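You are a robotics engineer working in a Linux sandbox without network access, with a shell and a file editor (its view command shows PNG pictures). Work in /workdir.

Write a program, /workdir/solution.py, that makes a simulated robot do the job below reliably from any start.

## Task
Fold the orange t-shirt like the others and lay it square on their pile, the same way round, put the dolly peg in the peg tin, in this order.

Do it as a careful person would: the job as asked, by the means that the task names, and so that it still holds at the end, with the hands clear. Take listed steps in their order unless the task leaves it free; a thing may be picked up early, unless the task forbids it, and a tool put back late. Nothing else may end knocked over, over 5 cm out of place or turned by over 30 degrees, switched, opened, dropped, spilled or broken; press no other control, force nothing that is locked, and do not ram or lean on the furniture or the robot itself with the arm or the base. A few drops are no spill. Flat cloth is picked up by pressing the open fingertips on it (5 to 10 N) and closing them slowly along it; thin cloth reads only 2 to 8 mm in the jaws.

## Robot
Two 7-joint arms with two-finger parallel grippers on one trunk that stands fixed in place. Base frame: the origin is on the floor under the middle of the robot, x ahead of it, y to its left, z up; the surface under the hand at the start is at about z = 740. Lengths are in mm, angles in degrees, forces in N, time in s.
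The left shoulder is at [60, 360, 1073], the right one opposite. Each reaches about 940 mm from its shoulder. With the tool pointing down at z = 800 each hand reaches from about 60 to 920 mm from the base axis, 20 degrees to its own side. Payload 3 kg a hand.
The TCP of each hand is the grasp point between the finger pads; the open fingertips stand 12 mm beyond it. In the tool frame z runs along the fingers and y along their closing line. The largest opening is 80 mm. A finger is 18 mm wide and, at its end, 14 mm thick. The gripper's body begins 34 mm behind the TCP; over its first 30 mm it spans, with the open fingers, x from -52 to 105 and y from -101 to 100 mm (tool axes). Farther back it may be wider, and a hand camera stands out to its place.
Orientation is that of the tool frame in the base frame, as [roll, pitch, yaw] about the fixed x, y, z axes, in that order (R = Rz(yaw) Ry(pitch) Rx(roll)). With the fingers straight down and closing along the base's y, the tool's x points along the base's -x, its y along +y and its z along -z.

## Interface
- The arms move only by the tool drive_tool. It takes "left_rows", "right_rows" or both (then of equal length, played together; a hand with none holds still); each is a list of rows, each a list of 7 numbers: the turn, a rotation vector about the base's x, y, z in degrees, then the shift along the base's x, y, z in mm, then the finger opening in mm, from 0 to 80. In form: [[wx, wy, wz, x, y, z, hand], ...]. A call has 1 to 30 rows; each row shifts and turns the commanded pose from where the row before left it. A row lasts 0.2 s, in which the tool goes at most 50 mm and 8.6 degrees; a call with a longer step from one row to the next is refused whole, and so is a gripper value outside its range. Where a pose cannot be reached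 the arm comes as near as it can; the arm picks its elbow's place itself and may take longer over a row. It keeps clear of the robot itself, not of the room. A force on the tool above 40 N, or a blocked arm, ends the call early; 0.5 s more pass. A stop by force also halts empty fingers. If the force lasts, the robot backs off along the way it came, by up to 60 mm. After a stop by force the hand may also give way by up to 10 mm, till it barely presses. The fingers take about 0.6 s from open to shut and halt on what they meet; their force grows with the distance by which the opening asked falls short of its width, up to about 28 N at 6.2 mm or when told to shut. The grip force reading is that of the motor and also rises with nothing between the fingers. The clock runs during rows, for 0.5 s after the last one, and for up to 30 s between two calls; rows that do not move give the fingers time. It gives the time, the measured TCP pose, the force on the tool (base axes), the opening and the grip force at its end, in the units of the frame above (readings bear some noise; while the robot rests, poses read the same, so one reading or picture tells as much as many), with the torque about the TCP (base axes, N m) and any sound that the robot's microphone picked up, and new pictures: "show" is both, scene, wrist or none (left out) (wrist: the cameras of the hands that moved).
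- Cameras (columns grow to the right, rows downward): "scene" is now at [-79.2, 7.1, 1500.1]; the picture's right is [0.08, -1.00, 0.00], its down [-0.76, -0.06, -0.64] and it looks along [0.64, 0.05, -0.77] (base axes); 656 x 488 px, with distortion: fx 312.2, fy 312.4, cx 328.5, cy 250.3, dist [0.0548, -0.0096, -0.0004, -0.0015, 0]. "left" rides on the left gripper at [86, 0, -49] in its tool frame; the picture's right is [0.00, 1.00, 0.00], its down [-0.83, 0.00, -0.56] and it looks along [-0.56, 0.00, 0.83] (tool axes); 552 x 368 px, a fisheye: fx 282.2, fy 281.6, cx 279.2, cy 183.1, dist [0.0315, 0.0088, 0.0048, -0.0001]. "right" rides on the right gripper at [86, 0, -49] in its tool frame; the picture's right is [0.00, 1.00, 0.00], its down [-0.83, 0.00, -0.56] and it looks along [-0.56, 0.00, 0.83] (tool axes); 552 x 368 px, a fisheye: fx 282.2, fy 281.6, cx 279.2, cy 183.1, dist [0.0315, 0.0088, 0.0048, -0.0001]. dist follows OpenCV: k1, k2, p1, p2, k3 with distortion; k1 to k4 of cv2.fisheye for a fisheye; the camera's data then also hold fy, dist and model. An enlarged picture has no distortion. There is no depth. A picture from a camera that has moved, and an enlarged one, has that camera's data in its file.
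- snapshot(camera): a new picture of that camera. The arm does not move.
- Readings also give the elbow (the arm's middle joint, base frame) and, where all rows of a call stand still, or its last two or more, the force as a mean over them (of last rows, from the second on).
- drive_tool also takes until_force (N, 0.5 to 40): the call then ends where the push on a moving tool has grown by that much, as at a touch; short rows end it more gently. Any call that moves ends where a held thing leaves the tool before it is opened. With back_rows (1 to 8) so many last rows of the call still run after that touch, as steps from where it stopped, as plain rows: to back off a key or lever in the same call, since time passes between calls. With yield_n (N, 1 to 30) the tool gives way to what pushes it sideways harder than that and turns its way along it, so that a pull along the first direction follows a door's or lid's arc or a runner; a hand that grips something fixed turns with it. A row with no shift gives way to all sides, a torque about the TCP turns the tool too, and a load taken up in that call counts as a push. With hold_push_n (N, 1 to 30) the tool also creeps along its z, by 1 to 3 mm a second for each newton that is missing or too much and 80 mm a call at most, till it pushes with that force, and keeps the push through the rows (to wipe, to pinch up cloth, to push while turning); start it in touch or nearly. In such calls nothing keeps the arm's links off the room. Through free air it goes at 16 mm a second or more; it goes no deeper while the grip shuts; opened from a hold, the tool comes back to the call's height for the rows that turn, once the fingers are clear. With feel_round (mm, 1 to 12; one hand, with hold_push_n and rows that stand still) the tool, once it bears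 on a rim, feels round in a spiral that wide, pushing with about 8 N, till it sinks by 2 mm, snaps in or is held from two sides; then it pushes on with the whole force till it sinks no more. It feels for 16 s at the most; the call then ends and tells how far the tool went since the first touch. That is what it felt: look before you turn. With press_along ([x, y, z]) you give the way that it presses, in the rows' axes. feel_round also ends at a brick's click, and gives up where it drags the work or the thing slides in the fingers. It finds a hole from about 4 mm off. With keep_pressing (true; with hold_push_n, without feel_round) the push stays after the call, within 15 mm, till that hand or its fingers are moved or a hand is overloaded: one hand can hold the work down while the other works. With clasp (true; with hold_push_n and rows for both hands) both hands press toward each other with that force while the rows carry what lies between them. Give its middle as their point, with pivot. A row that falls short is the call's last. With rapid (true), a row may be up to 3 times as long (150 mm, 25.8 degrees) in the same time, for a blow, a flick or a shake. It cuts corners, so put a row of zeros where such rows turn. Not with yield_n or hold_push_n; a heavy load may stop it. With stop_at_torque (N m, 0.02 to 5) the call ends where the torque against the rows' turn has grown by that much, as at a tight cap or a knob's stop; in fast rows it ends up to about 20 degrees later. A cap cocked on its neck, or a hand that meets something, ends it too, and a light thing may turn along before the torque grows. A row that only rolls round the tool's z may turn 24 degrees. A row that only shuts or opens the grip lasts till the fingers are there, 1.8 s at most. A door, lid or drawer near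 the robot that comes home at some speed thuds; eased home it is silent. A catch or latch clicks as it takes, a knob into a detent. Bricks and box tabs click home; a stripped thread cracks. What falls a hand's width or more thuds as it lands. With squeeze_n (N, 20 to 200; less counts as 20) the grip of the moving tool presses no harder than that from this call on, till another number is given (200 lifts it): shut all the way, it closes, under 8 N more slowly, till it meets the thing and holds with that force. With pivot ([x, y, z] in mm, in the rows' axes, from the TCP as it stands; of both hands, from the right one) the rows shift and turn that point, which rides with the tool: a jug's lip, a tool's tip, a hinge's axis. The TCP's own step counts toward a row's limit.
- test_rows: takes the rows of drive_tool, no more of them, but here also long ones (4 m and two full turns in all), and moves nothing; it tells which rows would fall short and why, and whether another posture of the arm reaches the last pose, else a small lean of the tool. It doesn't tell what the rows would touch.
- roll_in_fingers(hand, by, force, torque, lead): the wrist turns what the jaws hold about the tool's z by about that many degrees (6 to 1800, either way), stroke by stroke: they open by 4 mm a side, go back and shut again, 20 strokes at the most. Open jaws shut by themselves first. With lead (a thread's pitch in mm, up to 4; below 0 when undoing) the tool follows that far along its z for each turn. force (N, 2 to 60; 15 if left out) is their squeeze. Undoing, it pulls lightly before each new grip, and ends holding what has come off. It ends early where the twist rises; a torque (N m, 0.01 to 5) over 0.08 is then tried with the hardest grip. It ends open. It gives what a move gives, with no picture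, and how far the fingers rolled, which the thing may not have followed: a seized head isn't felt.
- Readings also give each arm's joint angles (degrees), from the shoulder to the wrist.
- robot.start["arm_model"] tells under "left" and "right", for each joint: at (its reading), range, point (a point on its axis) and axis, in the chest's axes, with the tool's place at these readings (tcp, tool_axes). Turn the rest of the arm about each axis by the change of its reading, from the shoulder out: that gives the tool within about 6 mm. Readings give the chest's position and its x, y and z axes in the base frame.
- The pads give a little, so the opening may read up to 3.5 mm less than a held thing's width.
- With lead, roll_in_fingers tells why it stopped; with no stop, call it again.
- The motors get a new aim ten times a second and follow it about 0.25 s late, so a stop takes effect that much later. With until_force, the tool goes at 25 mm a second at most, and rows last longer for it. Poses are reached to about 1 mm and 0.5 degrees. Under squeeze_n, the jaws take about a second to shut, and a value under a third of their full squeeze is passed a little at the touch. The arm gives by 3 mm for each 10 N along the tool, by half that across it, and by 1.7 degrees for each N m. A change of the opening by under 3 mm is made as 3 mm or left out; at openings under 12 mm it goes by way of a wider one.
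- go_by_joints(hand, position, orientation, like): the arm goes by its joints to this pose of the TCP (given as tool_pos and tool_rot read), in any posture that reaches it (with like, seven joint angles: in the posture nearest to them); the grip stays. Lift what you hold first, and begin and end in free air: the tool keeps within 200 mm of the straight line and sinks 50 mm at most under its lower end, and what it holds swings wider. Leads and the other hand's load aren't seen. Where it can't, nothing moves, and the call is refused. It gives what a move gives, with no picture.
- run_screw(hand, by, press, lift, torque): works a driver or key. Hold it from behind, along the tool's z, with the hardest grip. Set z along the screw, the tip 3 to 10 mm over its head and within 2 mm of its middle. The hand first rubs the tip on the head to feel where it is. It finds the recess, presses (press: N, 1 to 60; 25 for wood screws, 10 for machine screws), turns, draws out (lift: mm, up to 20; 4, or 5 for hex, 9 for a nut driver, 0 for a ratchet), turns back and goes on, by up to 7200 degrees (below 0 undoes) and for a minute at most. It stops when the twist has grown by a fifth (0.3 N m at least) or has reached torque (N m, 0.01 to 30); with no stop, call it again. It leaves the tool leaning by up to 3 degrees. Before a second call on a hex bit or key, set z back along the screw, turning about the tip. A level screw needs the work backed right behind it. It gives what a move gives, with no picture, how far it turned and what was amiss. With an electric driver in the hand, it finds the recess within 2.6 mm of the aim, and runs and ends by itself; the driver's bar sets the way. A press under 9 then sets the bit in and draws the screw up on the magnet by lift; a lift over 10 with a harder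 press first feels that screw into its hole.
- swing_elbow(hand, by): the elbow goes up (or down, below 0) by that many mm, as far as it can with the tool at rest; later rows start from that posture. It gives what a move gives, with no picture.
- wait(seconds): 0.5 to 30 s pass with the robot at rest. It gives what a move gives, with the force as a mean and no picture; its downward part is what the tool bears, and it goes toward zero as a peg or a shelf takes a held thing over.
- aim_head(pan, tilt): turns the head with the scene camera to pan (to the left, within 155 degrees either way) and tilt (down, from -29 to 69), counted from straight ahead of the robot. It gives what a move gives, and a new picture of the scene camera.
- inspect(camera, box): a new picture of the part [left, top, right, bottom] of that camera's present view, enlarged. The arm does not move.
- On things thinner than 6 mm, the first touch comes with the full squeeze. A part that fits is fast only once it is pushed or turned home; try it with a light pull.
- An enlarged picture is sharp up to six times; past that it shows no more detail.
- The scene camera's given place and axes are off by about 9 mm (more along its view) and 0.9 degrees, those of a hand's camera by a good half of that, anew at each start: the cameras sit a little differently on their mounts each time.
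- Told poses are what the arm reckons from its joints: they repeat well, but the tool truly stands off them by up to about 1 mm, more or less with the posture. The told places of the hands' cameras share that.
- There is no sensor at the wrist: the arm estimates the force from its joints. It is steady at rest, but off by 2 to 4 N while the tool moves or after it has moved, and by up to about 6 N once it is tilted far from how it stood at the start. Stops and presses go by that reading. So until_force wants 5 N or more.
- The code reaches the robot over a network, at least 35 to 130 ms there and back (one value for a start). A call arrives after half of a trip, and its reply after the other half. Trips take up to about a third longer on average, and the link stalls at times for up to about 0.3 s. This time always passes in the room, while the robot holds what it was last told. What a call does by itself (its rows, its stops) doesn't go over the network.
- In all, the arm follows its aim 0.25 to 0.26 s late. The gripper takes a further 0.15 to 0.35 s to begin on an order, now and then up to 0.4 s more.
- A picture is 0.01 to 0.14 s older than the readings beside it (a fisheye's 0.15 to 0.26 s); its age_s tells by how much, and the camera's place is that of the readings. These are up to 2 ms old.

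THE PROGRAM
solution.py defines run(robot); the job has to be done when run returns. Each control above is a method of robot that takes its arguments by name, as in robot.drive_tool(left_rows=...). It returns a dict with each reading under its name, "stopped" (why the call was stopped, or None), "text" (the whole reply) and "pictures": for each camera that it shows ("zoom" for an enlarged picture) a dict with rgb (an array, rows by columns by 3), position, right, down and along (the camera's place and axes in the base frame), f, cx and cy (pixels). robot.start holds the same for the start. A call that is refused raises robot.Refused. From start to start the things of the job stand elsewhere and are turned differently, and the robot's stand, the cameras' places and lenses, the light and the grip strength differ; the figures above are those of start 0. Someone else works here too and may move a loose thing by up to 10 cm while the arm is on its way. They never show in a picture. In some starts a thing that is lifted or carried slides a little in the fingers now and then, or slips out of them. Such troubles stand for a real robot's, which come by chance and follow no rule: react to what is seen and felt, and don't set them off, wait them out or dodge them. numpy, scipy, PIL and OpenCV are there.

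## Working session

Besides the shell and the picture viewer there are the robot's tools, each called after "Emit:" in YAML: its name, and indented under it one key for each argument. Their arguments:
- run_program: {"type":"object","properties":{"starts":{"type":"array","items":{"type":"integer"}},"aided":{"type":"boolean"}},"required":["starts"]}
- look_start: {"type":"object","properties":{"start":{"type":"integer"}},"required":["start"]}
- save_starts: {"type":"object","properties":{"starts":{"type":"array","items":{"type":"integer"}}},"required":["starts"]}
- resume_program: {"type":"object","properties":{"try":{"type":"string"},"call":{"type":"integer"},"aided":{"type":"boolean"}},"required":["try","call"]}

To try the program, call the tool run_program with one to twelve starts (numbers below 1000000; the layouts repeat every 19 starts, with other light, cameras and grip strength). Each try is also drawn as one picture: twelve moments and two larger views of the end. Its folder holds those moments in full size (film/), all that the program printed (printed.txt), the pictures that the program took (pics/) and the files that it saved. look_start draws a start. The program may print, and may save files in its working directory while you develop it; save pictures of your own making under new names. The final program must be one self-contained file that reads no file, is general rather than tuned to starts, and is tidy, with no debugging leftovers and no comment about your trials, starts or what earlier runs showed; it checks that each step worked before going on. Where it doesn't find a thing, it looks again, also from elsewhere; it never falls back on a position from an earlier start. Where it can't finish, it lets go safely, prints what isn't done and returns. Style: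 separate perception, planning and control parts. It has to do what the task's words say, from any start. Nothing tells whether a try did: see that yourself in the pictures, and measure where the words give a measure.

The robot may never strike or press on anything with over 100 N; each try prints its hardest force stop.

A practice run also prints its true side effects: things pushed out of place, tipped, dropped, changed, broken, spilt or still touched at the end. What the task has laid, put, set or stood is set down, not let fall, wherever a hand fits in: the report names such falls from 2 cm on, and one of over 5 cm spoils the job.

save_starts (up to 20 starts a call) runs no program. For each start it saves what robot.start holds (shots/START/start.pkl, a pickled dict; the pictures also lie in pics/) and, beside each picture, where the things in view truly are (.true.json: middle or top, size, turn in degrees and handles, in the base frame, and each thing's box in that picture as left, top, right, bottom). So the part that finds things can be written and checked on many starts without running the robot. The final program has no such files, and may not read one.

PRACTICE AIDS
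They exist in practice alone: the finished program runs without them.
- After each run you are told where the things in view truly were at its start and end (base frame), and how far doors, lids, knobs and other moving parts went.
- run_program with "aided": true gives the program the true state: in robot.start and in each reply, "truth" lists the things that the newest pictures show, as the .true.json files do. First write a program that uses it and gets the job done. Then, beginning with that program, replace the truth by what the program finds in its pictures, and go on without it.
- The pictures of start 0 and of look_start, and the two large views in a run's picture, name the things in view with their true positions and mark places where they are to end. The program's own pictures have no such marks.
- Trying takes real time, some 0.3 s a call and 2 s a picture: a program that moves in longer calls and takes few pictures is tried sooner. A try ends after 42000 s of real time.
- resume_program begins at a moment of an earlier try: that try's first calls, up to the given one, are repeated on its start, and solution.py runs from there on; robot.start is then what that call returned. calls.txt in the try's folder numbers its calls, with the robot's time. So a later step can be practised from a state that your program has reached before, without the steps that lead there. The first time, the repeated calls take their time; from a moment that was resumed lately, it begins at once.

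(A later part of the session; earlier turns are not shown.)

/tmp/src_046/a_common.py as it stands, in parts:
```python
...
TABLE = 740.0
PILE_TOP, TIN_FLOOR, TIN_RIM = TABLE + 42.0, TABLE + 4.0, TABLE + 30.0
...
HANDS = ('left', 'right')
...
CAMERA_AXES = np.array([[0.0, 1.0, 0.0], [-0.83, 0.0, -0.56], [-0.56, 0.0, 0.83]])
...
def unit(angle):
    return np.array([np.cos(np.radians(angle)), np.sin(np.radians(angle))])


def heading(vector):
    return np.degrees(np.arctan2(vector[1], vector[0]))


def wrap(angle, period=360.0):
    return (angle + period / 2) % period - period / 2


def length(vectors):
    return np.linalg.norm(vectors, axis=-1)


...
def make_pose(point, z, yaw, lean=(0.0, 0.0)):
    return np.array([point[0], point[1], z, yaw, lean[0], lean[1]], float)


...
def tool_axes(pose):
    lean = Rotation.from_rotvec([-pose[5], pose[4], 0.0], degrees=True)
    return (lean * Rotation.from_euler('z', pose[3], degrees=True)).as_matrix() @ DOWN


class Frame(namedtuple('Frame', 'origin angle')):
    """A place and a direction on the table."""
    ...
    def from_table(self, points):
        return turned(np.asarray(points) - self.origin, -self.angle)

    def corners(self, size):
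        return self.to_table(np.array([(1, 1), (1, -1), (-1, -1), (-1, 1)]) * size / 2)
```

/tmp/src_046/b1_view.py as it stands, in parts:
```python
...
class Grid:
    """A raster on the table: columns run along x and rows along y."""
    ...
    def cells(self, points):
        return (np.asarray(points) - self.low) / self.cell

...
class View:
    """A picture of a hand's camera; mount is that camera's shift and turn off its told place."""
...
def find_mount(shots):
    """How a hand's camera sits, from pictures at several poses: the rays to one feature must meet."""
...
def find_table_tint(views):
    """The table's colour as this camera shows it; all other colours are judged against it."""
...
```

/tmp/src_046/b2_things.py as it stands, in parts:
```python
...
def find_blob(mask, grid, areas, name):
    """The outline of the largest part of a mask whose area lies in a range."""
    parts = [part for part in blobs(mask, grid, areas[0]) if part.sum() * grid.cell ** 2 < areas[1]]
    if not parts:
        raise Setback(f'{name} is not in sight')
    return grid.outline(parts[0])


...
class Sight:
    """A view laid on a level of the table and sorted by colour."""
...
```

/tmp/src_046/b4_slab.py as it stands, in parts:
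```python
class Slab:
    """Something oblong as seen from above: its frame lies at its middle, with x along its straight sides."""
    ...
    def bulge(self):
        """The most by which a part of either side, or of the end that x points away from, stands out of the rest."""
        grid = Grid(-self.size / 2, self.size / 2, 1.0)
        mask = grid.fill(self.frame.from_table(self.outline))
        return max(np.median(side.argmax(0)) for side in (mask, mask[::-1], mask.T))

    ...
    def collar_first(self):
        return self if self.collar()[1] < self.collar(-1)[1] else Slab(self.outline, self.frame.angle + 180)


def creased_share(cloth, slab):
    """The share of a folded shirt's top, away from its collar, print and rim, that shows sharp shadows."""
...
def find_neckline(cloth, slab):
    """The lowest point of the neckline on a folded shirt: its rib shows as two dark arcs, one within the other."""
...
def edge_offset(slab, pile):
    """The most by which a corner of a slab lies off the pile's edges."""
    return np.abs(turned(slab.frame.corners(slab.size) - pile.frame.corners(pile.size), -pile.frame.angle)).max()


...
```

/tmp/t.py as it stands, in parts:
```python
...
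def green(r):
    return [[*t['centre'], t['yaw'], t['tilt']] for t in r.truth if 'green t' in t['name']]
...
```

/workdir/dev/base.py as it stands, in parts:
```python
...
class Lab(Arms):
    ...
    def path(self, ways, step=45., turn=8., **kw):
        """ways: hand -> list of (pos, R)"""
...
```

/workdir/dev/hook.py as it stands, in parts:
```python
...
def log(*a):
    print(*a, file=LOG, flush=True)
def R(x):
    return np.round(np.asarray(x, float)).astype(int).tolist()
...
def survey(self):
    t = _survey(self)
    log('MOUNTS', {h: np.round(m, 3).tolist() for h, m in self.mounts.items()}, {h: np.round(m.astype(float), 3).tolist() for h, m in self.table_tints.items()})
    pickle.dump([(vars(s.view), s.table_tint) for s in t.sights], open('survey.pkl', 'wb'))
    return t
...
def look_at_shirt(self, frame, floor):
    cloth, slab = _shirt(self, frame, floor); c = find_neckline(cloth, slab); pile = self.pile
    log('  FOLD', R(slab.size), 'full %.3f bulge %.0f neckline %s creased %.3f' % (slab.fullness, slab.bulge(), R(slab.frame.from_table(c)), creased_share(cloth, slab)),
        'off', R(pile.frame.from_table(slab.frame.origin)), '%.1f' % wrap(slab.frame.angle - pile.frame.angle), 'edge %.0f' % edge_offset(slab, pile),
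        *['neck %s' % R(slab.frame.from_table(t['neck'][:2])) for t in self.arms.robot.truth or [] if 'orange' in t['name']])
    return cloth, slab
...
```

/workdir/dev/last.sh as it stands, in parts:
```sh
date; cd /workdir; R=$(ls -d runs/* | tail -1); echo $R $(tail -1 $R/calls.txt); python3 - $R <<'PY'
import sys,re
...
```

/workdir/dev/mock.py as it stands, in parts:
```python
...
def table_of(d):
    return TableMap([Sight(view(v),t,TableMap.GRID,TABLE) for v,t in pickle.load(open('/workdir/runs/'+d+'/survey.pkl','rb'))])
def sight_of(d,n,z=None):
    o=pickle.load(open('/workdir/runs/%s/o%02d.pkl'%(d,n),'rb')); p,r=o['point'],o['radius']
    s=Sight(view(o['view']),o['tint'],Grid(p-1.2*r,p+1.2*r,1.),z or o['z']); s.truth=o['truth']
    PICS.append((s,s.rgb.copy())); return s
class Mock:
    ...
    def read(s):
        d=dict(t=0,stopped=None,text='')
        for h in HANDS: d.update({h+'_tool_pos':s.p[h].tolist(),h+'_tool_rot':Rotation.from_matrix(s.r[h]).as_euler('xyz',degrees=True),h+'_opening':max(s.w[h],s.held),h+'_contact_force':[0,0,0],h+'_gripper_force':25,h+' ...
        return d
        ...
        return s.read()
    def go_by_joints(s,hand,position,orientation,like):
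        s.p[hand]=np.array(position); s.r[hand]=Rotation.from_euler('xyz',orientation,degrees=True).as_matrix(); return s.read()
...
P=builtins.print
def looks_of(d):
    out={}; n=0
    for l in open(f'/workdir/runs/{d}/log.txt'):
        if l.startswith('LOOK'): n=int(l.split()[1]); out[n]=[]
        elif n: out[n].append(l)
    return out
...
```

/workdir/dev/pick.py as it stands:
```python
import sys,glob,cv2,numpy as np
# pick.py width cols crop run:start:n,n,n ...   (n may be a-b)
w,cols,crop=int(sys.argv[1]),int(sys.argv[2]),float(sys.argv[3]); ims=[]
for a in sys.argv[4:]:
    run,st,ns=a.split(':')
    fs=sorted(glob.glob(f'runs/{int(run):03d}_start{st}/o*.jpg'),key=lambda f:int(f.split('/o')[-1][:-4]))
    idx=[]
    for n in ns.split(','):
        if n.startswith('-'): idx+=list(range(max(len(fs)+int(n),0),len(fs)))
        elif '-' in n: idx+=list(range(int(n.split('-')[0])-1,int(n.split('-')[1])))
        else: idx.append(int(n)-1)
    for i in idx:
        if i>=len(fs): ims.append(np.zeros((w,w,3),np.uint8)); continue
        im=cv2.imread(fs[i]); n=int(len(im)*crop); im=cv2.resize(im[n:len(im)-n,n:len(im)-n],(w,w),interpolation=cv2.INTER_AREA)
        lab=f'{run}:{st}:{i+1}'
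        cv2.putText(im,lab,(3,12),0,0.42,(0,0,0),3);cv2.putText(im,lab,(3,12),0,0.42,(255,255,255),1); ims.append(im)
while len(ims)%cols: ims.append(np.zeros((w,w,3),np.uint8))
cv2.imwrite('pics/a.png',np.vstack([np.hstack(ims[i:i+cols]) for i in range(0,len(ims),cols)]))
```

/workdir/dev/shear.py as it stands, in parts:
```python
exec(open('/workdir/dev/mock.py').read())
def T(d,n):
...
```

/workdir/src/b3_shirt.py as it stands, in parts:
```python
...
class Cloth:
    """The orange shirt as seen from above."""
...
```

```bash
cd /workdir && cat > dev/tidy.py <<'E'
# rebuild top views and fold measures from the pictures of a run without hooks -> /workdir/views/RUN_startN/
exec(open('/workdir/dev/mock.py').read())
import json
def pic(f):
    p=json.load(open(f)); p['rgb']=cv2.imread(f[:-4]+'png')[...,::-1]
    axes=Rotation.from_matrix(np.column_stack([p['right'],p['down'],p['along']])@CAMERA_AXES).as_matrix(); up=-axes[:,2]
    pose=make_pose((0,0),0,0,unit(heading(up))*heading((up[2],length(up[:2])))); pose[3]=-heading(tool_axes(pose).T@axes[:,0])
    return p,pose
for d in sorted(glob.glob(f'/workdir/runs/{sys.argv[1]}_*'))[int(sys.argv[2])::2]:
    o='/workdir/views/'+os.path.basename(d); os.makedirs(o,exist_ok=True); out=open(o+'/log.txt','w')
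    M={};Tn={};sights=[]
    for h in HANDS:
        shots=[pic(f) for f in sorted(glob.glob(f'{d}/pics/0??_{h}.json'))[1:6]]; M[h]=find_mount(shots)
        vs=[View(p,q,M[h]) for p,q in shots]; Tn[h]=find_table_tint(vs); sights+=[(vars(v),Tn[h]) for v in vs]
    pickle.dump(sights,open(o+'/survey.pkl','wb'))
    calls=[l.split() for l in open(d+'/calls.txt') if 'inspect' in l]; pile=None
    for n,f in enumerate(sorted(glob.glob(d+'/pics/*_zoom.json'),key=lambda f:int(os.path.basename(f).split('_')[0])),1):
        p,q=pic(f); H=p['position'][2]-TABLE; H=min((520,440,420,400,380,150),key=lambda x:abs(x-H))
        h='left' if H==420 or H<=400 and p['position'][1]>100 else 'right'; v=View(p,q,M[h])
        r=v.axes@np.r_[(np.array(v.rgb.shape[1::-1])/2-v.centre)/v.focal,1]; point=(v.origin+r*(TABLE-v.origin[2])/r[2])[:2]
        z,rad={520:(TABLE+6,310),440:(TABLE+14,200),420:(TABLE+8,280),400:(TABLE+50,200),380:(TABLE+15,190),150:(TIN_RIM,130)}[H]
        if H==440 and (pile is None or length(point-pile.frame.origin)<60): z=PILE_TOP+14 if pile else PILE_TOP-4; point=pile.frame.origin if pile else point
        s=Sight(v,Tn[h],Grid(point-1.2*rad,point+1.2*rad,1.),z); im=s.rgb.copy(); t=''
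        if H==440:
            if pile is None: pile=sl=Slab(find_blob(s.green,s.grid,(25e3,7e4),'p')).collar_first(); t='PILE %s %.1f %s'%(R(pile.frame.origin),pile.frame.angle,R(pile.size))
            elif z>PILE_TOP and s.green.sum()>2e4: t='pile'; sl=None
            else:
                c=Cloth(s); sl=Slab(c.outline,pile.frame.angle+10)
                t='%s %s full %.3f bulge %.0f neckline %s creased %.3f off %s %.1f edge %.0f'%('ONPILE' if z>PILE_TOP else 'FOLD',R(sl.size),sl.fullness,sl.bulge(),R(sl.frame.from_table(find_neckline(c,sl))),creased_share(c,sl),R(pile.frame.from_table(sl.frame.origin)),wrap(sl.frame.angle-pile.frame.angle),edge_offset(sl,pile))
            if sl: cv2.polylines(im,[np.round(s.grid.cells(sl.frame.corners(sl.size))).astype(np.int32)],True,(255,255,255),1)
        P('LOOK',n,'call',calls[n-1][0],'t',calls[n-1][1],'H',H,t,file=out,flush=True)
        cv2.imwrite(o+'/o%02d.jpg'%n,im.transpose(1,0,2)[::-1,::-1,::-1])
        pickle.dump(dict(view=vars(v),tint=Tn[h],point=point,radius=rad,z=z,truth=None),open(o+'/o%02d.pkl'%n,'wb'))
E
(python dev/tidy.py 046 0 & python dev/tidy.py 046 1; wait); for d in views/046*; do echo $d; grep -E "FOLD|PILE" $d/log.txt | sed 's/call.*H 440//; s/LOOK //; s/neckline/n/; s/creased/c/; s/bulge/b/; s/full//'; done
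```

```text
views/046_start303
1  PILE [501, -450] 1.1 [216, 179]
11  FOLD [234, 200]  0.821 b 10 n [64, 10] c 0.000 off [190, 406] 9.1 edge 434
13  FOLD [233, 198]  0.829 b 9 n [64, 4] c 0.001 off [3, 283] 0.0 edge 293
22  FOLD [220, 199]  0.900 b 3 n [45, 12] c 0.062 off [206, 390] 9.6 edge 417
24  FOLD [224, 194]  0.897 b 3 n [29, 14] c 0.060 off [3, 279] -0.0 edge 287
25  ONPILE [203, 271]  0.712 b 22 n [22, -46] c 0.020 off [7, 41] 30.3 edge 120
26  ONPILE [208, 284]  0.689 b 26 n [17, -48] c 0.019 off [-5, 37] 21.4 edge 118
27  ONPILE [206, 286]  0.686 b 27 n [18, -48] c 0.021 off [-6, 37] 20.9 edge 118
28  ONPILE [209, 288]  0.676 b 29 n [14, -48] c 0.039 off [-17, 32] 14.0 edge 108
44  FOLD [234, 180]  0.878 b 4 n [62, 12] c 0.000 off [197, 408] 9.9 edge 429
46  FOLD [231, 182]  0.872 b 6 n [61, 10] c 0.000 off [0, 280] 1.3 edge 284
47  ONPILE [225, 193]  0.880 b 6 n [61, 0] c 0.002 off [0, -1] 3.2 edge 15
48  ONPILE [228, 192]  0.888 b 6 n [61, 0] c 0.014 off [-1, -1] 2.0 edge 12
views/046_start304
1  PILE [440, -390] 2.6 [216, 179]
11  FOLD [209, 177]  0.934 b 2 n [73, 2] c 0.026 off [207, 381] 4.2 edge 390
13  FOLD [214, 178]  0.898 b 3 n [70, 16] c 0.045 off [5, 281] -1.5 edge 284
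14  ONPILE [230, 178]  0.826 b 15 n [44, 10] c 0.000 off [8, 0] -0.6 edge 16
15  ONPILE [220, 179]  0.878 b 8 n [49, -14] c 0.004 off [1, 0] -1.3 edge 5
views/046_start305
1  PILE [396, -505] 358.1 [217, 179]
11  FOLD [230, 191]  0.903 b 4 n [58, 10] c 0.005 off [211, 425] 20.3 edge 465
13  FOLD [229, 189]  0.904 b 4 n [59, 10] c 0.000 off [2, 279] 1.3 edge 287
14  ONPILE [222, 193]  0.911 b 6 n [56, 8] c 0.007 off [-1, -8] 2.9 edge 21
15  ONPILE [225, 193]  0.903 b 4 n [58, 8] c 0.005 off [-4, -7] -0.3 edge 14
views/046_start306
1  PILE [541, -406] 358.5 [218, 180]
11  FOLD [220, 177]  0.936 b 2 n [53, 8] c 0.000 off [176, 430] 0.1 edge 432
13  FOLD [223, 177]  0.926 b 2 n [50, 8] c 0.000 off [6, 284] -0.4 edge 287
14  ONPILE [220, 184]  0.902 b 4 n [47, -4] c 0.000 off [1, 3] 0.4 edge 6
15  ONPILE [218, 186]  0.904 b 6 n [46, -4] c 0.000 off [-4, 1] -1.5 edge 7
views/046_start307
1  PILE [443, -721] 2.4 [217, 180]
11  FOLD [229, 210]  0.891 b 7 n [56, 2] c 0.052 off [190, 472] 12.8 edge 510
22  FOLD [230, 183]  0.873 b 2 n [58, 10] c 0.000 off [202, 465] 16.9 edge 501
24  FOLD [230, 184]  0.873 b 3 n [60, 8] c 0.000 off [2, 278] -0.5 edge 282
25  ONPILE [231, 190]  0.817 b 10 n [60, 6] c 0.000 off [3, -4] -4.7 edge 18
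26  ONPILE [226, 189]  0.854 b 7 n [58, -2] c 0.000 off [-2, -4] -6.1 edge 20
views/046_start308
1  PILE [399, -738] 4.1 [217, 180]
11  FOLD [226, 191]  0.879 b 3 n [56, 28] c 0.016 off [220, 421] 17.1 edge 455
27  FOLD [227, 197]  0.913 b 6 n [56, 6] c 0.000 off [233, 418] 17.6 edge 457
29  FOLD [228, 196]  0.918 b 3 n [57, 6] c 0.001 off [3, 279] -0.0 edge 287
30  ONPILE [221, 209]  0.892 b 6 n [56, 0] c 0.000 off [0, 5] 2.8 edge 25
31  ONPILE [227, 210]  0.884 b 7 n [56, -2] c 0.000 off [-4, 5] 2.4 edge 25
53  FOLD [222, 206]  0.863 b 17 n [62, -8] c 0.003 off [226, 427] 16.9 edge 468
73  FOLD [229, 209]  0.767 b 23 n [64, 4] c 0.000 off [234, 418] 13.1 edge 456
84  FOLD [212, 192]  0.898 b 5 n [51, 16] c 0.057 off [229, 398] 13.7 edge 427
86  FOLD [214, 191]  0.891 b 6 n [54, 12] c 0.028 off [-10, 270] 4.5 edge 284
87  ONPILE [217, 194]  0.878 b 5 n [56, 8] c 0.008 off [3, -11] 4.7 edge 27
88  ONPILE [217, 194]  0.887 b 4 n [55, 10] c 0.009 off [3, -14] 4.0 edge 28
views/046_start309
1  PILE [396, -562] 358.4 [217, 180]
12  FOLD [242, 226]  0.741 b 22 n [58, 16] c 0.007 off [215, 453] 6.0 edge 488
25  FOLD [230, 195]  0.879 b 8 n [64, -4] c 0.003 off [210, 417] 19.0 edge 457
27  FOLD [230, 196]  0.874 b 8 n [66, -6] c 0.000 off [6, 282] 0.5 edge 291
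28  ONPILE [224, 207]  0.845 b 16 n [61, -2] c 0.007 off [4, -3] -1.8 edge 20
29  ONPILE [229, 207]  0.844 b 15 n [62, -6] c 0.005 off [1, -3] -3.4 edge 24
44  FOLD [224, 187]  0.916 b 2 n [49, 8] c 0.000 off [220, 440] 15.6 edge 471
46  FOLD [226, 184]  0.911 b 4 n [50, 6] c 0.005 off [3, 281] 0.2 edge 283
47  ONPILE [218, 198]  0.887 b 7 n [50, 4] c 0.000 off [1, 5] 3.9 edge 22
48  ONPILE [221, 198]  0.882 b 7 n [51, 4] c 0.000 off [-4, 5] 2.4 edge 19
views/046_start310
1  PILE [538, -402] 3.4 [216, 178]
11  FOLD [217, 202]  0.862 b 8 n [58, 4] c 0.057 off [204, 398] -4.6 edge 418
30  FOLD [220, 213]  0.856 b 8 n [59, 0] c 0.024 off [212, 373] -8.3 edge 405
43  FOLD [233, 217]  0.822 b 12 n [64, -8] c 0.000 off [232, 401] -1.9 edge 424
61  FOLD [215, 200]  0.854 b 11 n [54, 24] c 0.000 off [200, 374] -9.9 edge 401
63  FOLD [220, 194]  0.856 b 7 n [53, 20] c 0.012 off [4, 282] -0.1 edge 290
64  ONPILE [219, 201]  0.844 b 8 n [51, 16] c 0.006 off [7, 1] -5.2 edge 22
65  ONPILE [217, 201]  0.865 b 8 n [52, 10] c 0.000 off [5, 1] -3.4 edge 19
views/046_start311
1  PILE [493, -547] 6.1 [217, 179]
11  FOLD [214, 185]  0.864 b 7 n [12, 6] c 0.042 off [232, 400] 9.4 edge 420
13  FOLD [233, 186]  0.868 b 6 n [59, 8] c 0.026 off [13, 281] 0.5 edge 286
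14  FOLD [234, 186]  0.865 b 6 n [58, 8] c 0.022 off [6, 280] 0.1 edge 284
15  ONPILE [225, 187]  0.842 b 11 n [39, -6] c 0.019 off [4, -2] 6.2 edge 18
16  ONPILE [227, 180]  0.881 b 6 n [57, -6] c 0.026 off [-4, -5] 0.2 edge 9
views/046_start312
1  PILE [442, -370] 1.1 [214, 177]
29  FOLD [218, 199]  0.749 b 11 n [40, 20] c 0.016 off [230, 420] 33.8 edge 486
44  FOLD [208, 199]  0.880 b 8 n [55, 14] c 0.000 off [213, 410] 22.4 edge 453
73  FOLD [226, 221]  0.843 b 15 n [60, -10] c 0.000 off [195, 460] 29.1 edge 523
84  FOLD [226, 192]  0.791 b 16 n [74, -10] c 0.002 off [227, 383] 19.7 edge 423
123  FOLD [231, 200]  0.816 b 12 n [62, -2] c 0.003 off [197, 428] 33.0 edge 496
140  FOLD [204, 202]  0.912 b 5 n [41, 10] c 0.001 off [218, 389] 14.4 edge 424
153  FOLD [212, 198]  0.852 b 10 n [55, 10] c 0.000 off [210, 388] 25.1 edge 434
155  FOLD [217, 195]  0.843 b 8 n [66, 18] c 0.001 off [7, 279] 0.6 edge 289
156  ONPILE [221, 202]  0.860 b 7 n [49, 4] c 0.000 off [1, 4] 4.5 edge 25
157  ONPILE [218, 195]  0.903 b 5 n [52, 0] c 0.006 off [-6, 5] 3.5 edge 21
158  ONPILE [217, 196]  0.893 b 6 n [52, 0] c 0.003 off [-5, 6] 2.6 edge 20
views/046_start313
1  PILE [392, -288] -0.2 [215, 177]
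11  FOLD [212, 174]  0.883 b 4 n [57, 18] c 0.027 off [183, 345] -9.2 edge 365
13  FOLD [218, 174]  0.893 b 4 n [58, 18] c 0.020 off [4, 280] -0.4 edge 283
14  ONPILE [225, 183]  0.838 b 14 n [60, 2] c 0.000 off [-9, 13] 4.6 edge 24
15  ONPILE [223, 181]  0.869 b 10 n [60, -2] c 0.000 off [-14, 12] 2.2 edge 21
16  ONPILE [215, 182]  0.882 b 5 n [57, -4] c 0.000 off [-8, 13] 0.7 edge 17
views/046_start314
1  PILE [536, -413] 2.3 [218, 179]
11  FOLD [219, 198]  0.828 b 16 n [56, 10] c 0.000 off [194, 364] 1.0 edge 375
29  FOLD [223, 196]  0.897 b 5 n [45, 10] c 0.006 off [242, 384] -3.1 edge 398
31  FOLD [226, 193]  0.893 b 4 n [46, 10] c 0.001 off [3, 282] 1.7 edge 292
32  FOLD [226, 192]  0.872 b 5 n [44, 12] c 0.000 off [3, 294] -0.5 edge 302
33  FOLD [225, 190]  0.881 b 4 n [45, 10] c 0.000 off [-2, 283] 1.7 edge 292
34  ONPILE [217, 204]  0.852 b 12 n [42, -20] c 0.005 off [0, 7] 7.6 edge 33
35  ONPILE [222, 205]  0.844 b 10 n [42, -22] c 0.017 off [-3, 4] 9.8 edge 34
51  FOLD [232, 192]  0.868 b 6 n [47, 26] c 0.005 off [236, 397] 10.7 edge 423
66  FOLD [224, 221]  0.859 b 4 n [59, -6] c 0.018 off [207, 381] 1.2 edge 404
75  FOLD [209, 189]  0.875 b 7 n [48, 12] c 0.000 off [211, 365] -6.4 edge 381
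77  FOLD [212, 187]  0.878 b 9 n [51, 4] c 0.000 off [-2, 286] 2.4 edge 294
78  ONPILE [207, 191]  0.878 b 7 n [54, 8] c 0.000 off [0, -2] 3.0 edge 14
79  ONPILE [209, 192]  0.887 b 5 n [51, 4] c 0.013 off [-3, -4] 2.0 edge 14
```

```bash
cd /workdir; sed "s#runs/{int#views/{int#" dev/pick.py > dev/vpick.py; python dev/vpick.py 320 6 0.16 046:303:48 046:304:15 046:305:15 046:306:15 046:307:26 046:308:88 046:309:48 046:310:65 046:311:16 046:312:158 046:313:16 046:314:79
```

```text
(no output)
```

View /workdir/pics/a.png

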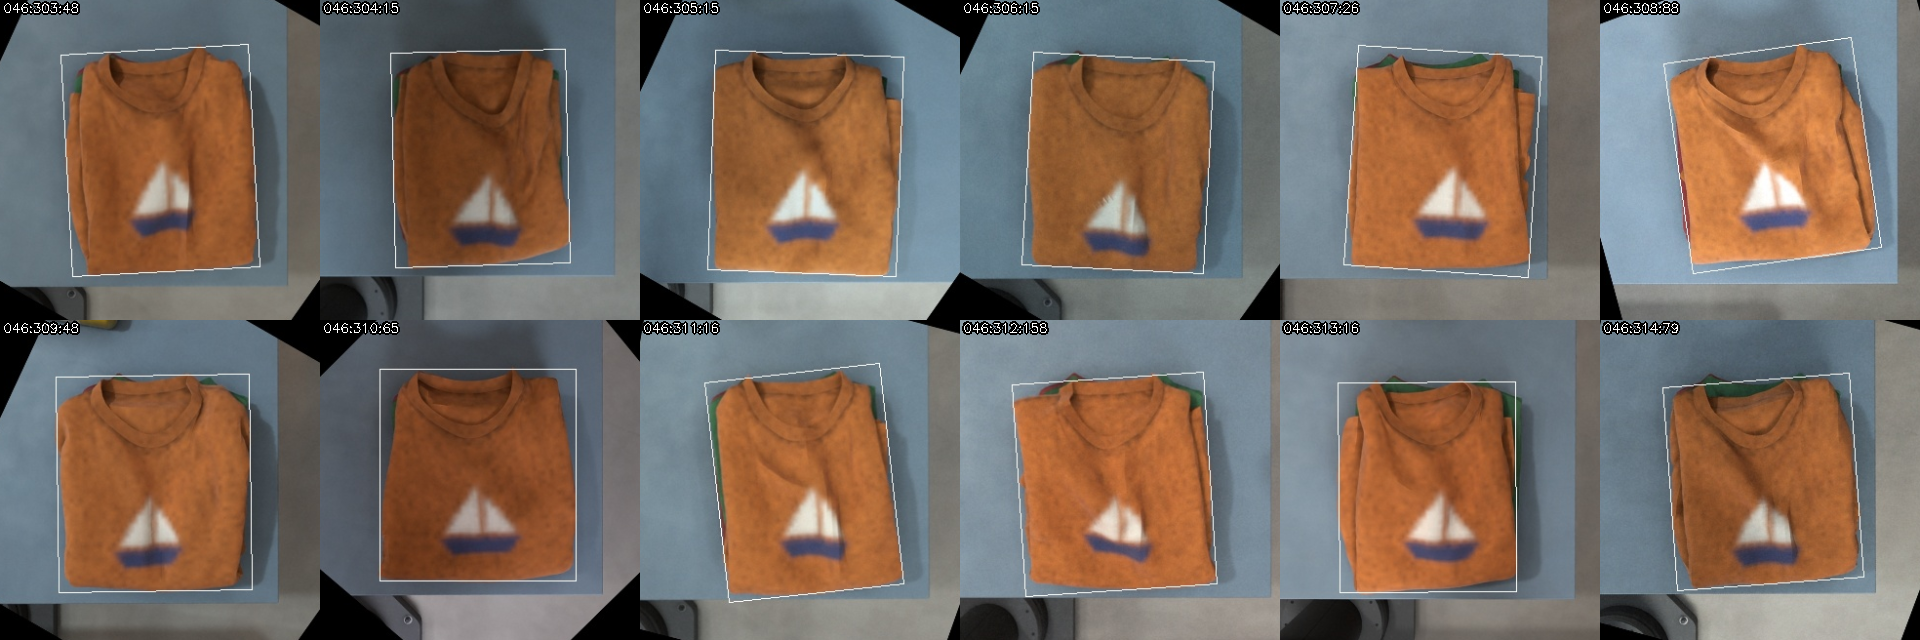

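```bash
cd /workdir; cat > dev/final.py <<'E'
# measures the last view on the pile against the true place of the pile's top shirt (229 x 189)
exec(open('/workdir/dev/mock.py').read())
run=sys.argv[1]; TRUE=eval(sys.argv[2])
for s,(x,y,a,nx,ny) in TRUE.items():
    d=f'../views/{run}_start{s}'; L=[l for l in open(f'/workdir/runs/{d}/log.txt') if 'ONPILE' in l][-1]; n=int(L.split()[1])
    c=Cloth(sight_of(d,n)); F=Frame(np.array([x,y],float),a+90); o=F.from_table(c.outline); sl=Slab(c.outline,F.angle)
    P(s,n,'size off',R(sl.size-(229,189)),'edges off',R(o.min(0)+(114.5,94.5)),R(o.max(0)-(114.5,94.5)),'turn %.0f'%wrap(sl.frame.angle-F.angle),'bulge %.0f'%sl.bulge(),'true neck',R(F.from_table((nx,ny))))
E
python dev/final.py 046 "{303:(503,-451,-89,601,-441),304:(442,-390,-88,546,-395),305:(399,-507,-93,501,-505),306:(544,-406,-93,639,-416),307:(446,-722,-88,537,-732),308:(402,-748,-84,499,-732),309:(398,-565,-92,498,-550),310:(540,-404,-87,642,-389),311:(496,-549,-85,593,-541),312:(446,-374,-89,545,-359),313:(393,-287,-91,484,-270),314:(540,-414,-89,621,-401)}"
python dev/vpick.py 240 8 0.15 046:303:10-11,24-25 046:307:10-11 046:308:10-11,26-27,52-53,72-73 046:309:11-12,24-25 046:310:10-11,29-30,42-43 046:312:43-44,72-73,83-84,122-123,139-140 046:314:10-11,50-51,65-66
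```

```text
303 48 size off [-1, 3] edges off [-4, -3] [-2, 1] turn 2 bulge 6 true neck [98, 8]
304 15 size off [-9, -10] edges off [5, 6] [-6, -5] turn -1 bulge 8 true neck [104, -9]
305 15 size off [-4, 4] edges off [-5, -7] [-8, -1] turn 1 bulge 4 true neck [102, 7]
306 15 size off [-11, -3] edges off [-1, 2] [-12, -1] turn 0 bulge 6 true neck [95, -5]
307 26 size off [-3, 0] edges off [0, -4] [-12, 1] turn -6 bulge 7 true neck [91, -13]
308 88 size off [-12, 5] edges off [8, -7] [-5, -2] turn 2 bulge 4 true neck [98, 6]
309 48 size off [-8, 9] edges off [-1, 6] [-8, 16] turn 3 bulge 7 true neck [99, 18]
310 65 size off [-12, 12] edges off [8, -1] [-4, 14] turn -3 bulge 8 true neck [103, 10]
311 16 size off [-2, -9] edges off [-6, 0] [-9, -9] turn 1 bulge 6 true neck [97, 0]
312 158 size off [-12, 7] edges off [-1, 3] [-13, 17] turn 3 bulge 6 true neck [99, 13]
313 16 size off [-14, -7] edges off [-4, 14] [-15, 9] turn 1 bulge 5 true neck [91, 19]
314 79 size off [-20, 3] edges off [2, -6] [-16, -3] turn 3 bulge 5 true neck [81, 12]
```

View /workdir/pics/a.png

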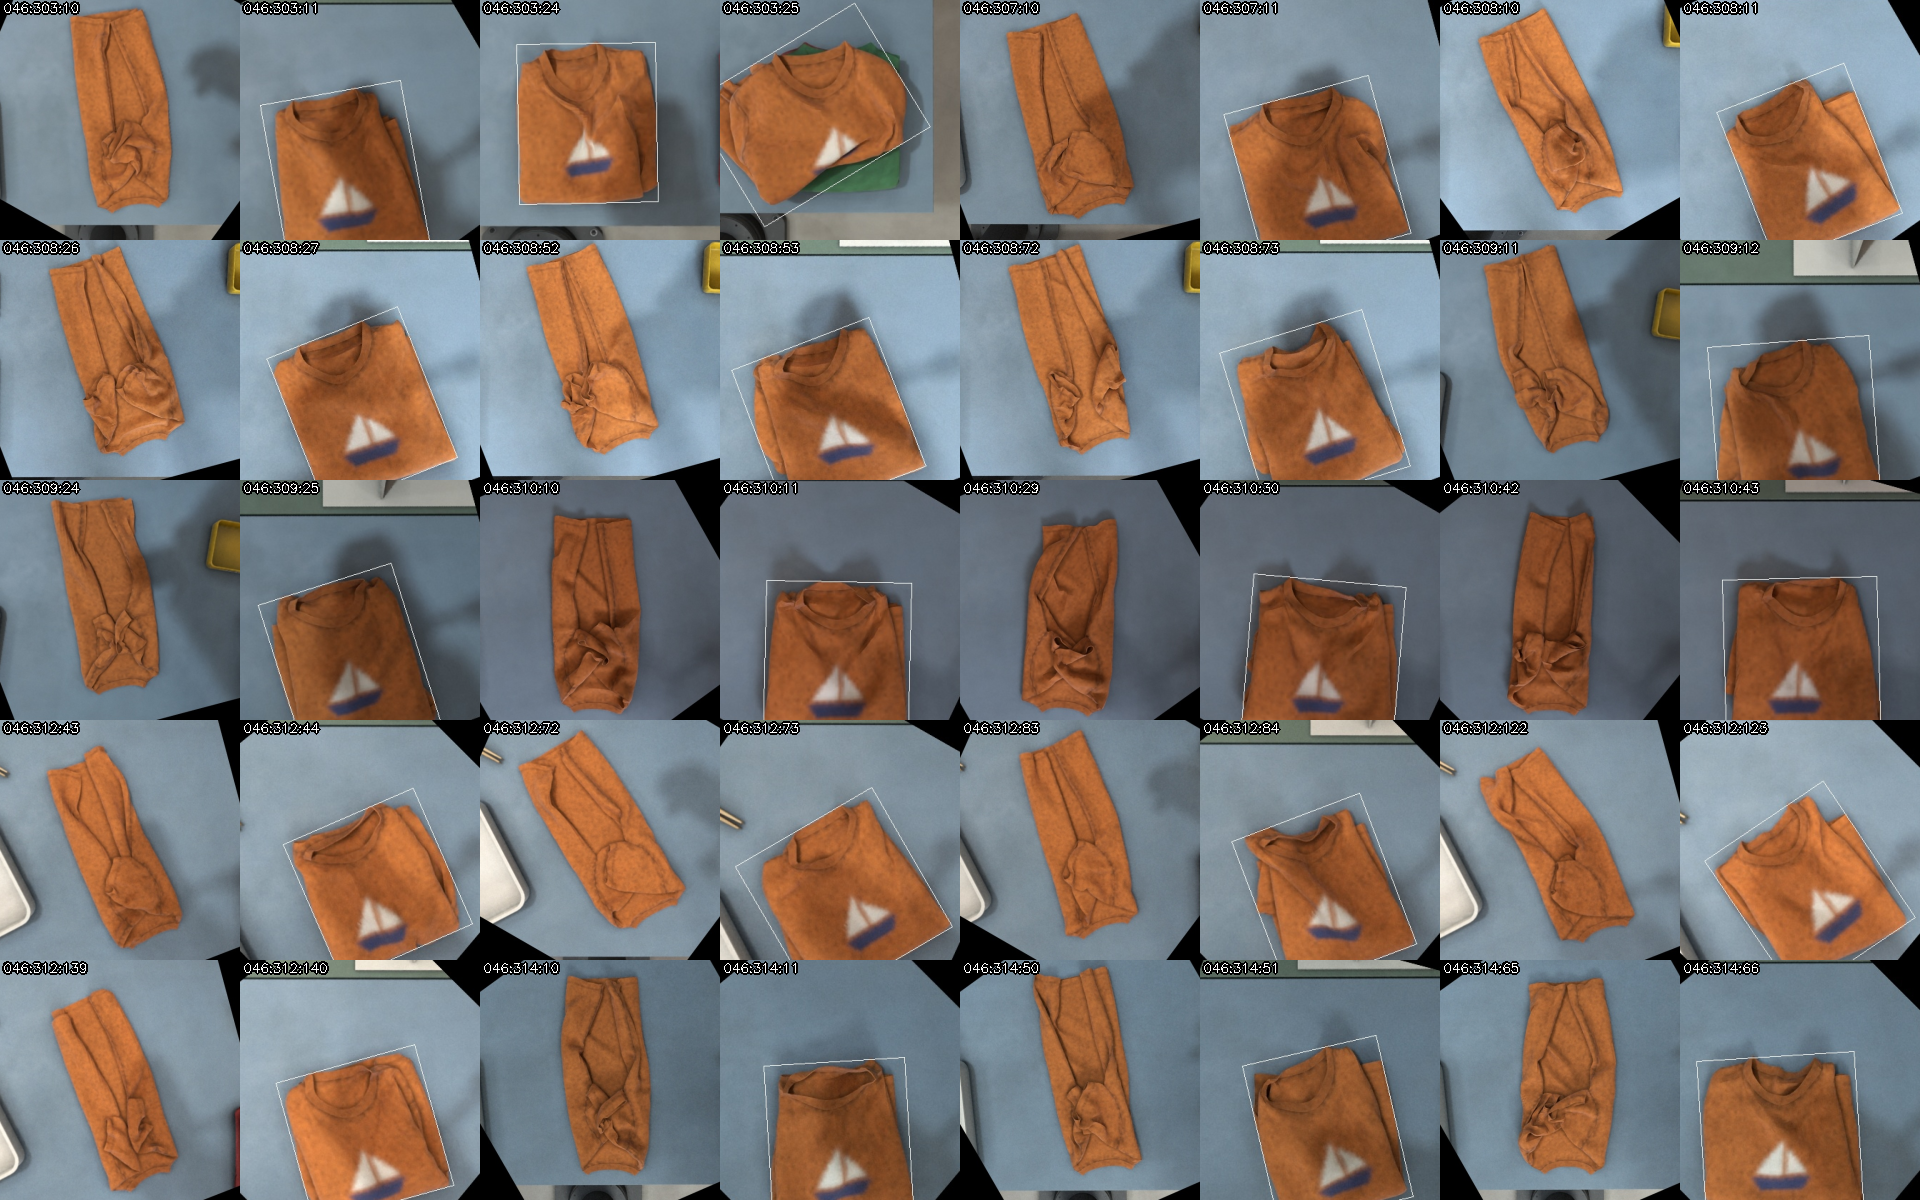

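```bash
cd /workdir && cp solution.py /workdir/dev/solution_046.py; for f in runs/041_*/log.txt runs/038_*/log.txt; do grep -B7 -m2 "^t=.*other arm" $f | grep -v "COLLAR\|SLAB\|SIDES" | sed 's/ f\[[^]]*\]//g; s/ g[0-9]*//g; s/; the comm.*//' | cut -c1-190; done
```

```text
t=291/1204 pinch.pinch.travel l[433, 50, 804, -89, -4, 12] w39.8 r[437, -63, 806, 91, -4, -12] w40.0 
t=293/1216 pinch_both.pinch.pinch l[433, 51, 761, -89, -4, 12] w39.8 r[437, -63, 760, 91, -4, -12] w39.8 
t=296/1253 pinch_both.pinch.pinch l[450, 50, 757, -89, -4, 12] w0.0 r[454, -61, 756, 91, -4, -12] w8.6 
t=297/1265 pinch_both.pinch.pinch l[450, 50, 757, -89, -4, 12] w0.0 r[455, -60, 756, 92, -4, -12] w8.6 
t=298/1278 pinch.travel.rise l[450, 50, 827, -89, -4, 12] w40.0 
t=299/1292 pinch.pinch.travel l[442, 49, 805, -89, -5, 12] w40.0 
t=301/1321 pinch_both.pinch.pinch l[442, 51, 761, -89, -4, 12] w40.0 
t=304/1355 pinch_both.pinch.pinch l[452, 50, 757, -89, -4, 12] w20.0 stopped in row 10 (left hand): the arm was blocked (arm near the other arm)
STRIP
t=282/1267 pinch.pinch.travel l[388, -159, 823, -73, -9, 16] w40.4 r[413, -268, 805, 107, -2, -7] w40.0 
  SHORT left [0, -1, 18, 0, 0, 0] [51, 30, 5, 125, -9, 6, -8]ap 34 ['left hand out of reach, approached as far as the arm can: row 6 (row 6: the arm would meet the other arm; short by 18.0 m
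t=282/1268 pinch.pinch.travel l[388, -158, 805, -73, -9, 16] w40.4 r[414, -269, 805, 107, -2, -7] w40.0 
t=285/1281 pinch_both.pinch.pinch l[387, -158, 762, -73, -9, 16] w40.4 r[414, -268, 761, 107, -2, -7] w40.0 
t=288/1316 pinch_both.pinch.pinch l[404, -156, 757, -73, -10, 16] w0.0 r[430, -262, 756, 107, -2, -7] w2.8 
t=288/1325 pinch.travel.rise l[405, -156, 758, -73, -10, 16] w39.6 stopped in row 1 (left hand): the arm was blocked (arm near the other arm)
PRINT Setback: stopped in row 1 (left hand): the arm was blocked (arm near the other arm)
t=290/1345 trying.let_go.release r[430, -262, 756, 107, -2, -7] w49.8 
t=291/1356 trying.let_go.release r[430, -262, 756, 107, -2, -7] w49.8 stopped in row 1 (left hand): the arm was blocked (arm near the other arm)
STRIP
t=286/1212 pinch.pinch.travel l[361, -21, 805, -66, -7, 7] w40.2 r[397, -140, 805, 114, -1, -7] w40.2 
t=289/1228 pinch_both.pinch.pinch l[363, -21, 762, -66, -7, 6] w40.2 r[398, -140, 762, 114, -1, -7] w40.2 
t=292/1268 pinch_both.pinch.pinch l[378, -16, 757, -66, -7, 7] w3.1 r[413, -133, 756, 114, -1, -7] w0.0 
t=293/1285 pinch.travel.rise r[412, -133, 829, 114, -1, -7] w40.2 
t=294/1298 pinch.pinch.travel r[406, -137, 804, 115, 1, -12] w40.2 
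t=296/1335 pinch_both.pinch.pinch r[405, -137, 762, 114, 1, -13] w40.2 
t=299/1368 pinch_both.pinch.pinch r[412, -132, 757, 114, 1, -13] w7.0 stopped in row 9 (left hand): the arm was blocked (arm near the other arm)
t=287/1257 fold_sides.look.travel r[501, 132, 1181, 105, -7, 23] w79.6 
LOOK 10 call 127 [[710, 91, 755], [712, 57, 757], [398, 85, 757], [412, 38, 774]] [303, 65, 742] 0.5 784.0
STRIP
t=296/1265 pinch.pinch.travel l[321, 141, 806, -90, -1, 6] w40.3 r[300, 19, 805, 90, -4, -6] w39.5 
t=298/1266 pinch_both.pinch.pinch l[321, 141, 788, -90, -2, 7] w40.3 r[301, 19, 790, 90, -4, -6] w39.5 stopped in row 5 (left hand): the arm was blocked (arm near the other arm)
  SWING right t=272 [606, 47, 1180, 120, -12, 21] [0, 0, 0, 0, 0, 0] [13, 37, 52, 62, -50, 103, -66] [-32, 9, 52, -4, -50, 11, 9]
t=273/1042 fold_sides.look.travel r[606, 47, 1180, 120, -12, 21] w79.9 
LOOK 10 call 122 [[823, 5, 754], [821, -9, 748], [511, 43, 773], [515, -63, 760]] [422, 0, 742] 0.41 783.0
STRIP
t=283/1049 pinch.pinch.travel l[428, 49, 860, -85, -4, 11] w40.2 r[428, -68, 860, 95, -2, -18] w39.9 stopped in row 6 (left hand): the arm was blocked (arm near the other arm)
t=1187/6424 fold_sides.look.travel r[655, -184, 1181, -15, 23, -6] w80.1 
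LOOK 47 call 519 [[791, -110, 747], [793, -149, 754], [461, -132, 760], [500, -203, 759]] [387, -204, 742] 0.45 774.0
STRIP
t=1198/6432 pinch.pinch.travel l[376, -152, 804, -78, -8, 17] w40.5 r[416, -268, 805, 102, -3, -4] w39.9 
t=1200/6445 pinch_both.pinch.pinch l[377, -152, 781, -78, -8, 17] w40.5 r[416, -266, 781, 102, -3, -4] w39.9 stopped in row 6 (left hand): the arm was blocked (arm near the other arm)
t=1203/6479 pinch_both.pinch.pinch l[396, -152, 761, -77, -7, 16] w0.0 r[433, -265, 763, 102, -3, -4] w0.0 
t=1204/6488 pinch.travel.rise l[376, -126, 831, -78, -8, 17] w39.9 r[432, -290, 830, 103, -3, -4] w39.9 
t=1205/6488 pinch.pinch.travel l[385, -151, 805, -77, -8, 17] w39.9 r[424, -265, 805, 102, -3, -4] w39.9 
t=1207/6495 pinch_both.pinch.pinch l[384, -150, 783, -77, -8, 17] w39.9 r[424, -265, 782, 102, -3, -4] w39.9 stopped in row 6 (left hand): the arm was blocked (arm near the other arm)
```

```bash
cd /workdir && for a in 306:10 310:29 310:60 314:74; do s=${a%:*}; n=${a#*:}; c0=$(grep "^LOOK $n " views/046_start$s/log.txt | awk '{print $4}'); c1=$(grep "^LOOK $((n+1)) " views/046_start$s/log.txt | awk '{print $4}'); echo $a $c0 $c1; sed -n "${c0},${c1}p" runs/046_start$s/calls.txt | awk '{printf "%s%.1f ", substr($4,1,1), $2-p; p=$2} END {print ""}'; done; for s in 306 310 314; do awk '{printf "%s:%s(%d) ", $2,$8,$4-p; p=$4} END {print "\n"}' views/046_start$s/log.txt; done
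```

```text
306:10 123 142
i286.0 g5.1 g4.1 d2.9 d2.2 g2.0 g3.3 g4.3 g3.4 d3.8 d2.3 d2.8 d4.9 d1.3 d1.3 d2.1 g3.5 g2.1 d1.0 i0.1 
310:29 349 362
i817.9 g3.6 g3.0 d1.9 d2.3 d2.8 d4.4 d1.2 d1.5 d1.7 g3.6 g1.9 d1.0 i0.1 
310:60 727 741
i1732.2 g3.7 g3.3 d3.0 d2.4 d2.8 d1.0 d4.0 d1.2 d2.0 d2.4 g3.5 g2.0 d1.0 i0.1 
314:74 829 857
i1890.8 g4.7 g3.5 d3.3 d2.3 d2.8 d0.7 d1.2 d1.3 d2.7 g2.4 g3.0 g3.2 g4.3 d2.2 d2.3 d2.8 d1.5 d1.1 d2.3 d2.8 d4.6 d1.1 d1.4 d1.7 g3.6 g2.1 d0.9 i0.1 
1:440(20) 2:400(4) 3:520(12) 4:420(9) 5:520(14) 6:520(15) 7:520(13) 8:520(13) 9:520(11) 10:520(12) 11:440(19) 12:440(3) 13:440(8) 14:440(12) 15:440(8) 16:380(3) 17:380(4) 18:380(12) 19:380(4) 20:150(7) 21:380(6) 22:380(2) 

1:440(19) 2:400(4) 3:520(12) 4:420(9) 5:520(14) 6:520(15) 7:520(11) 8:520(13) 9:520(13) 10:520(13) 11:440(13) 12:520(3) 13:420(9) 14:520(14) 15:420(8) 16:520(14) 17:520(15) 18:520(13) 19:520(13) 20:520(11) 21:520(13) 22:520(14) 23:420(9) 24:520(14) 25:520(15) 26:520(13) 27:520(11) 28:520(11) 29:520(13) 30:440(13) 31:520(3) 32:420(9) 33:520(14) 34:420(9) 35:520(14) 36:520(16) 37:520(16) 38:520(15) 39:520(13) 40:520(13) 41:520(11) 42:520(13) 43:440(13) 44:520(3) 45:420(9) 46:520(14) 47:520(15) 48:520(15) 49:520(13) 50:520(10) 51:520(12) 52:520(11) 53:520(16) 54:420(9) 55:520(14) 56:520(15) 57:520(13) 58:520(13) 59:520(11) 60:520(13) 61:440(14) 62:440(3) 63:440(8) 64:440(12) 65:440(8) 66:380(3) 67:380(4) 68:380(12) 69:380(4) 70:150(7) 71:380(6) 72:380(2) 

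1:440(19) 2:400(4) 3:520(12) 4:420(9) 5:520(14) 6:520(15) 7:520(13) 8:520(13) 9:520(11) 10:520(11) 11:440(13) 12:520(3) 13:420(10) 14:520(14) 15:420(10) 16:520(14) 17:420(9) 18:520(14) 19:420(9) 20:520(13) 21:420(9) 22:520(15) 23:520(15) 24:520(13) 25:520(9) 26:520(13) 27:520(11) 28:520(11) 29:440(14) 30:440(3) 31:440(8) 32:440(11) 33:440(8) 34:440(12) 35:440(8) 36:520(3) 37:400(19) 38:400(8) 39:400(8) 40:400(8) 41:520(13) 42:420(9) 43:520(14) 44:420(9) 45:520(14) 46:520(15) 47:520(13) 48:520(14) 49:520(11) 50:520(11) 51:440(13) 52:520(3) 53:420(9) 54:520(14) 55:420(9) 56:520(14) 57:420(9) 58:520(14) 59:420(9) 60:520(14) 61:520(15) 62:520(13) 63:520(9) 64:520(11) 65:520(11) 66:440(13) 67:520(3) 68:420(9) 69:520(14) 70:520(15) 71:520(13) 72:520(14) 73:520(11) 74:520(11) 75:440(28) 76:440(3) 77:440(8) 78:440(12) 79:440(8) 80:380(3) 81:380(4) 82:380(12) 83:380(4) 84:380(10) 85:380(3) 86:150(6) 87:380(6) 88:380(2) 
```

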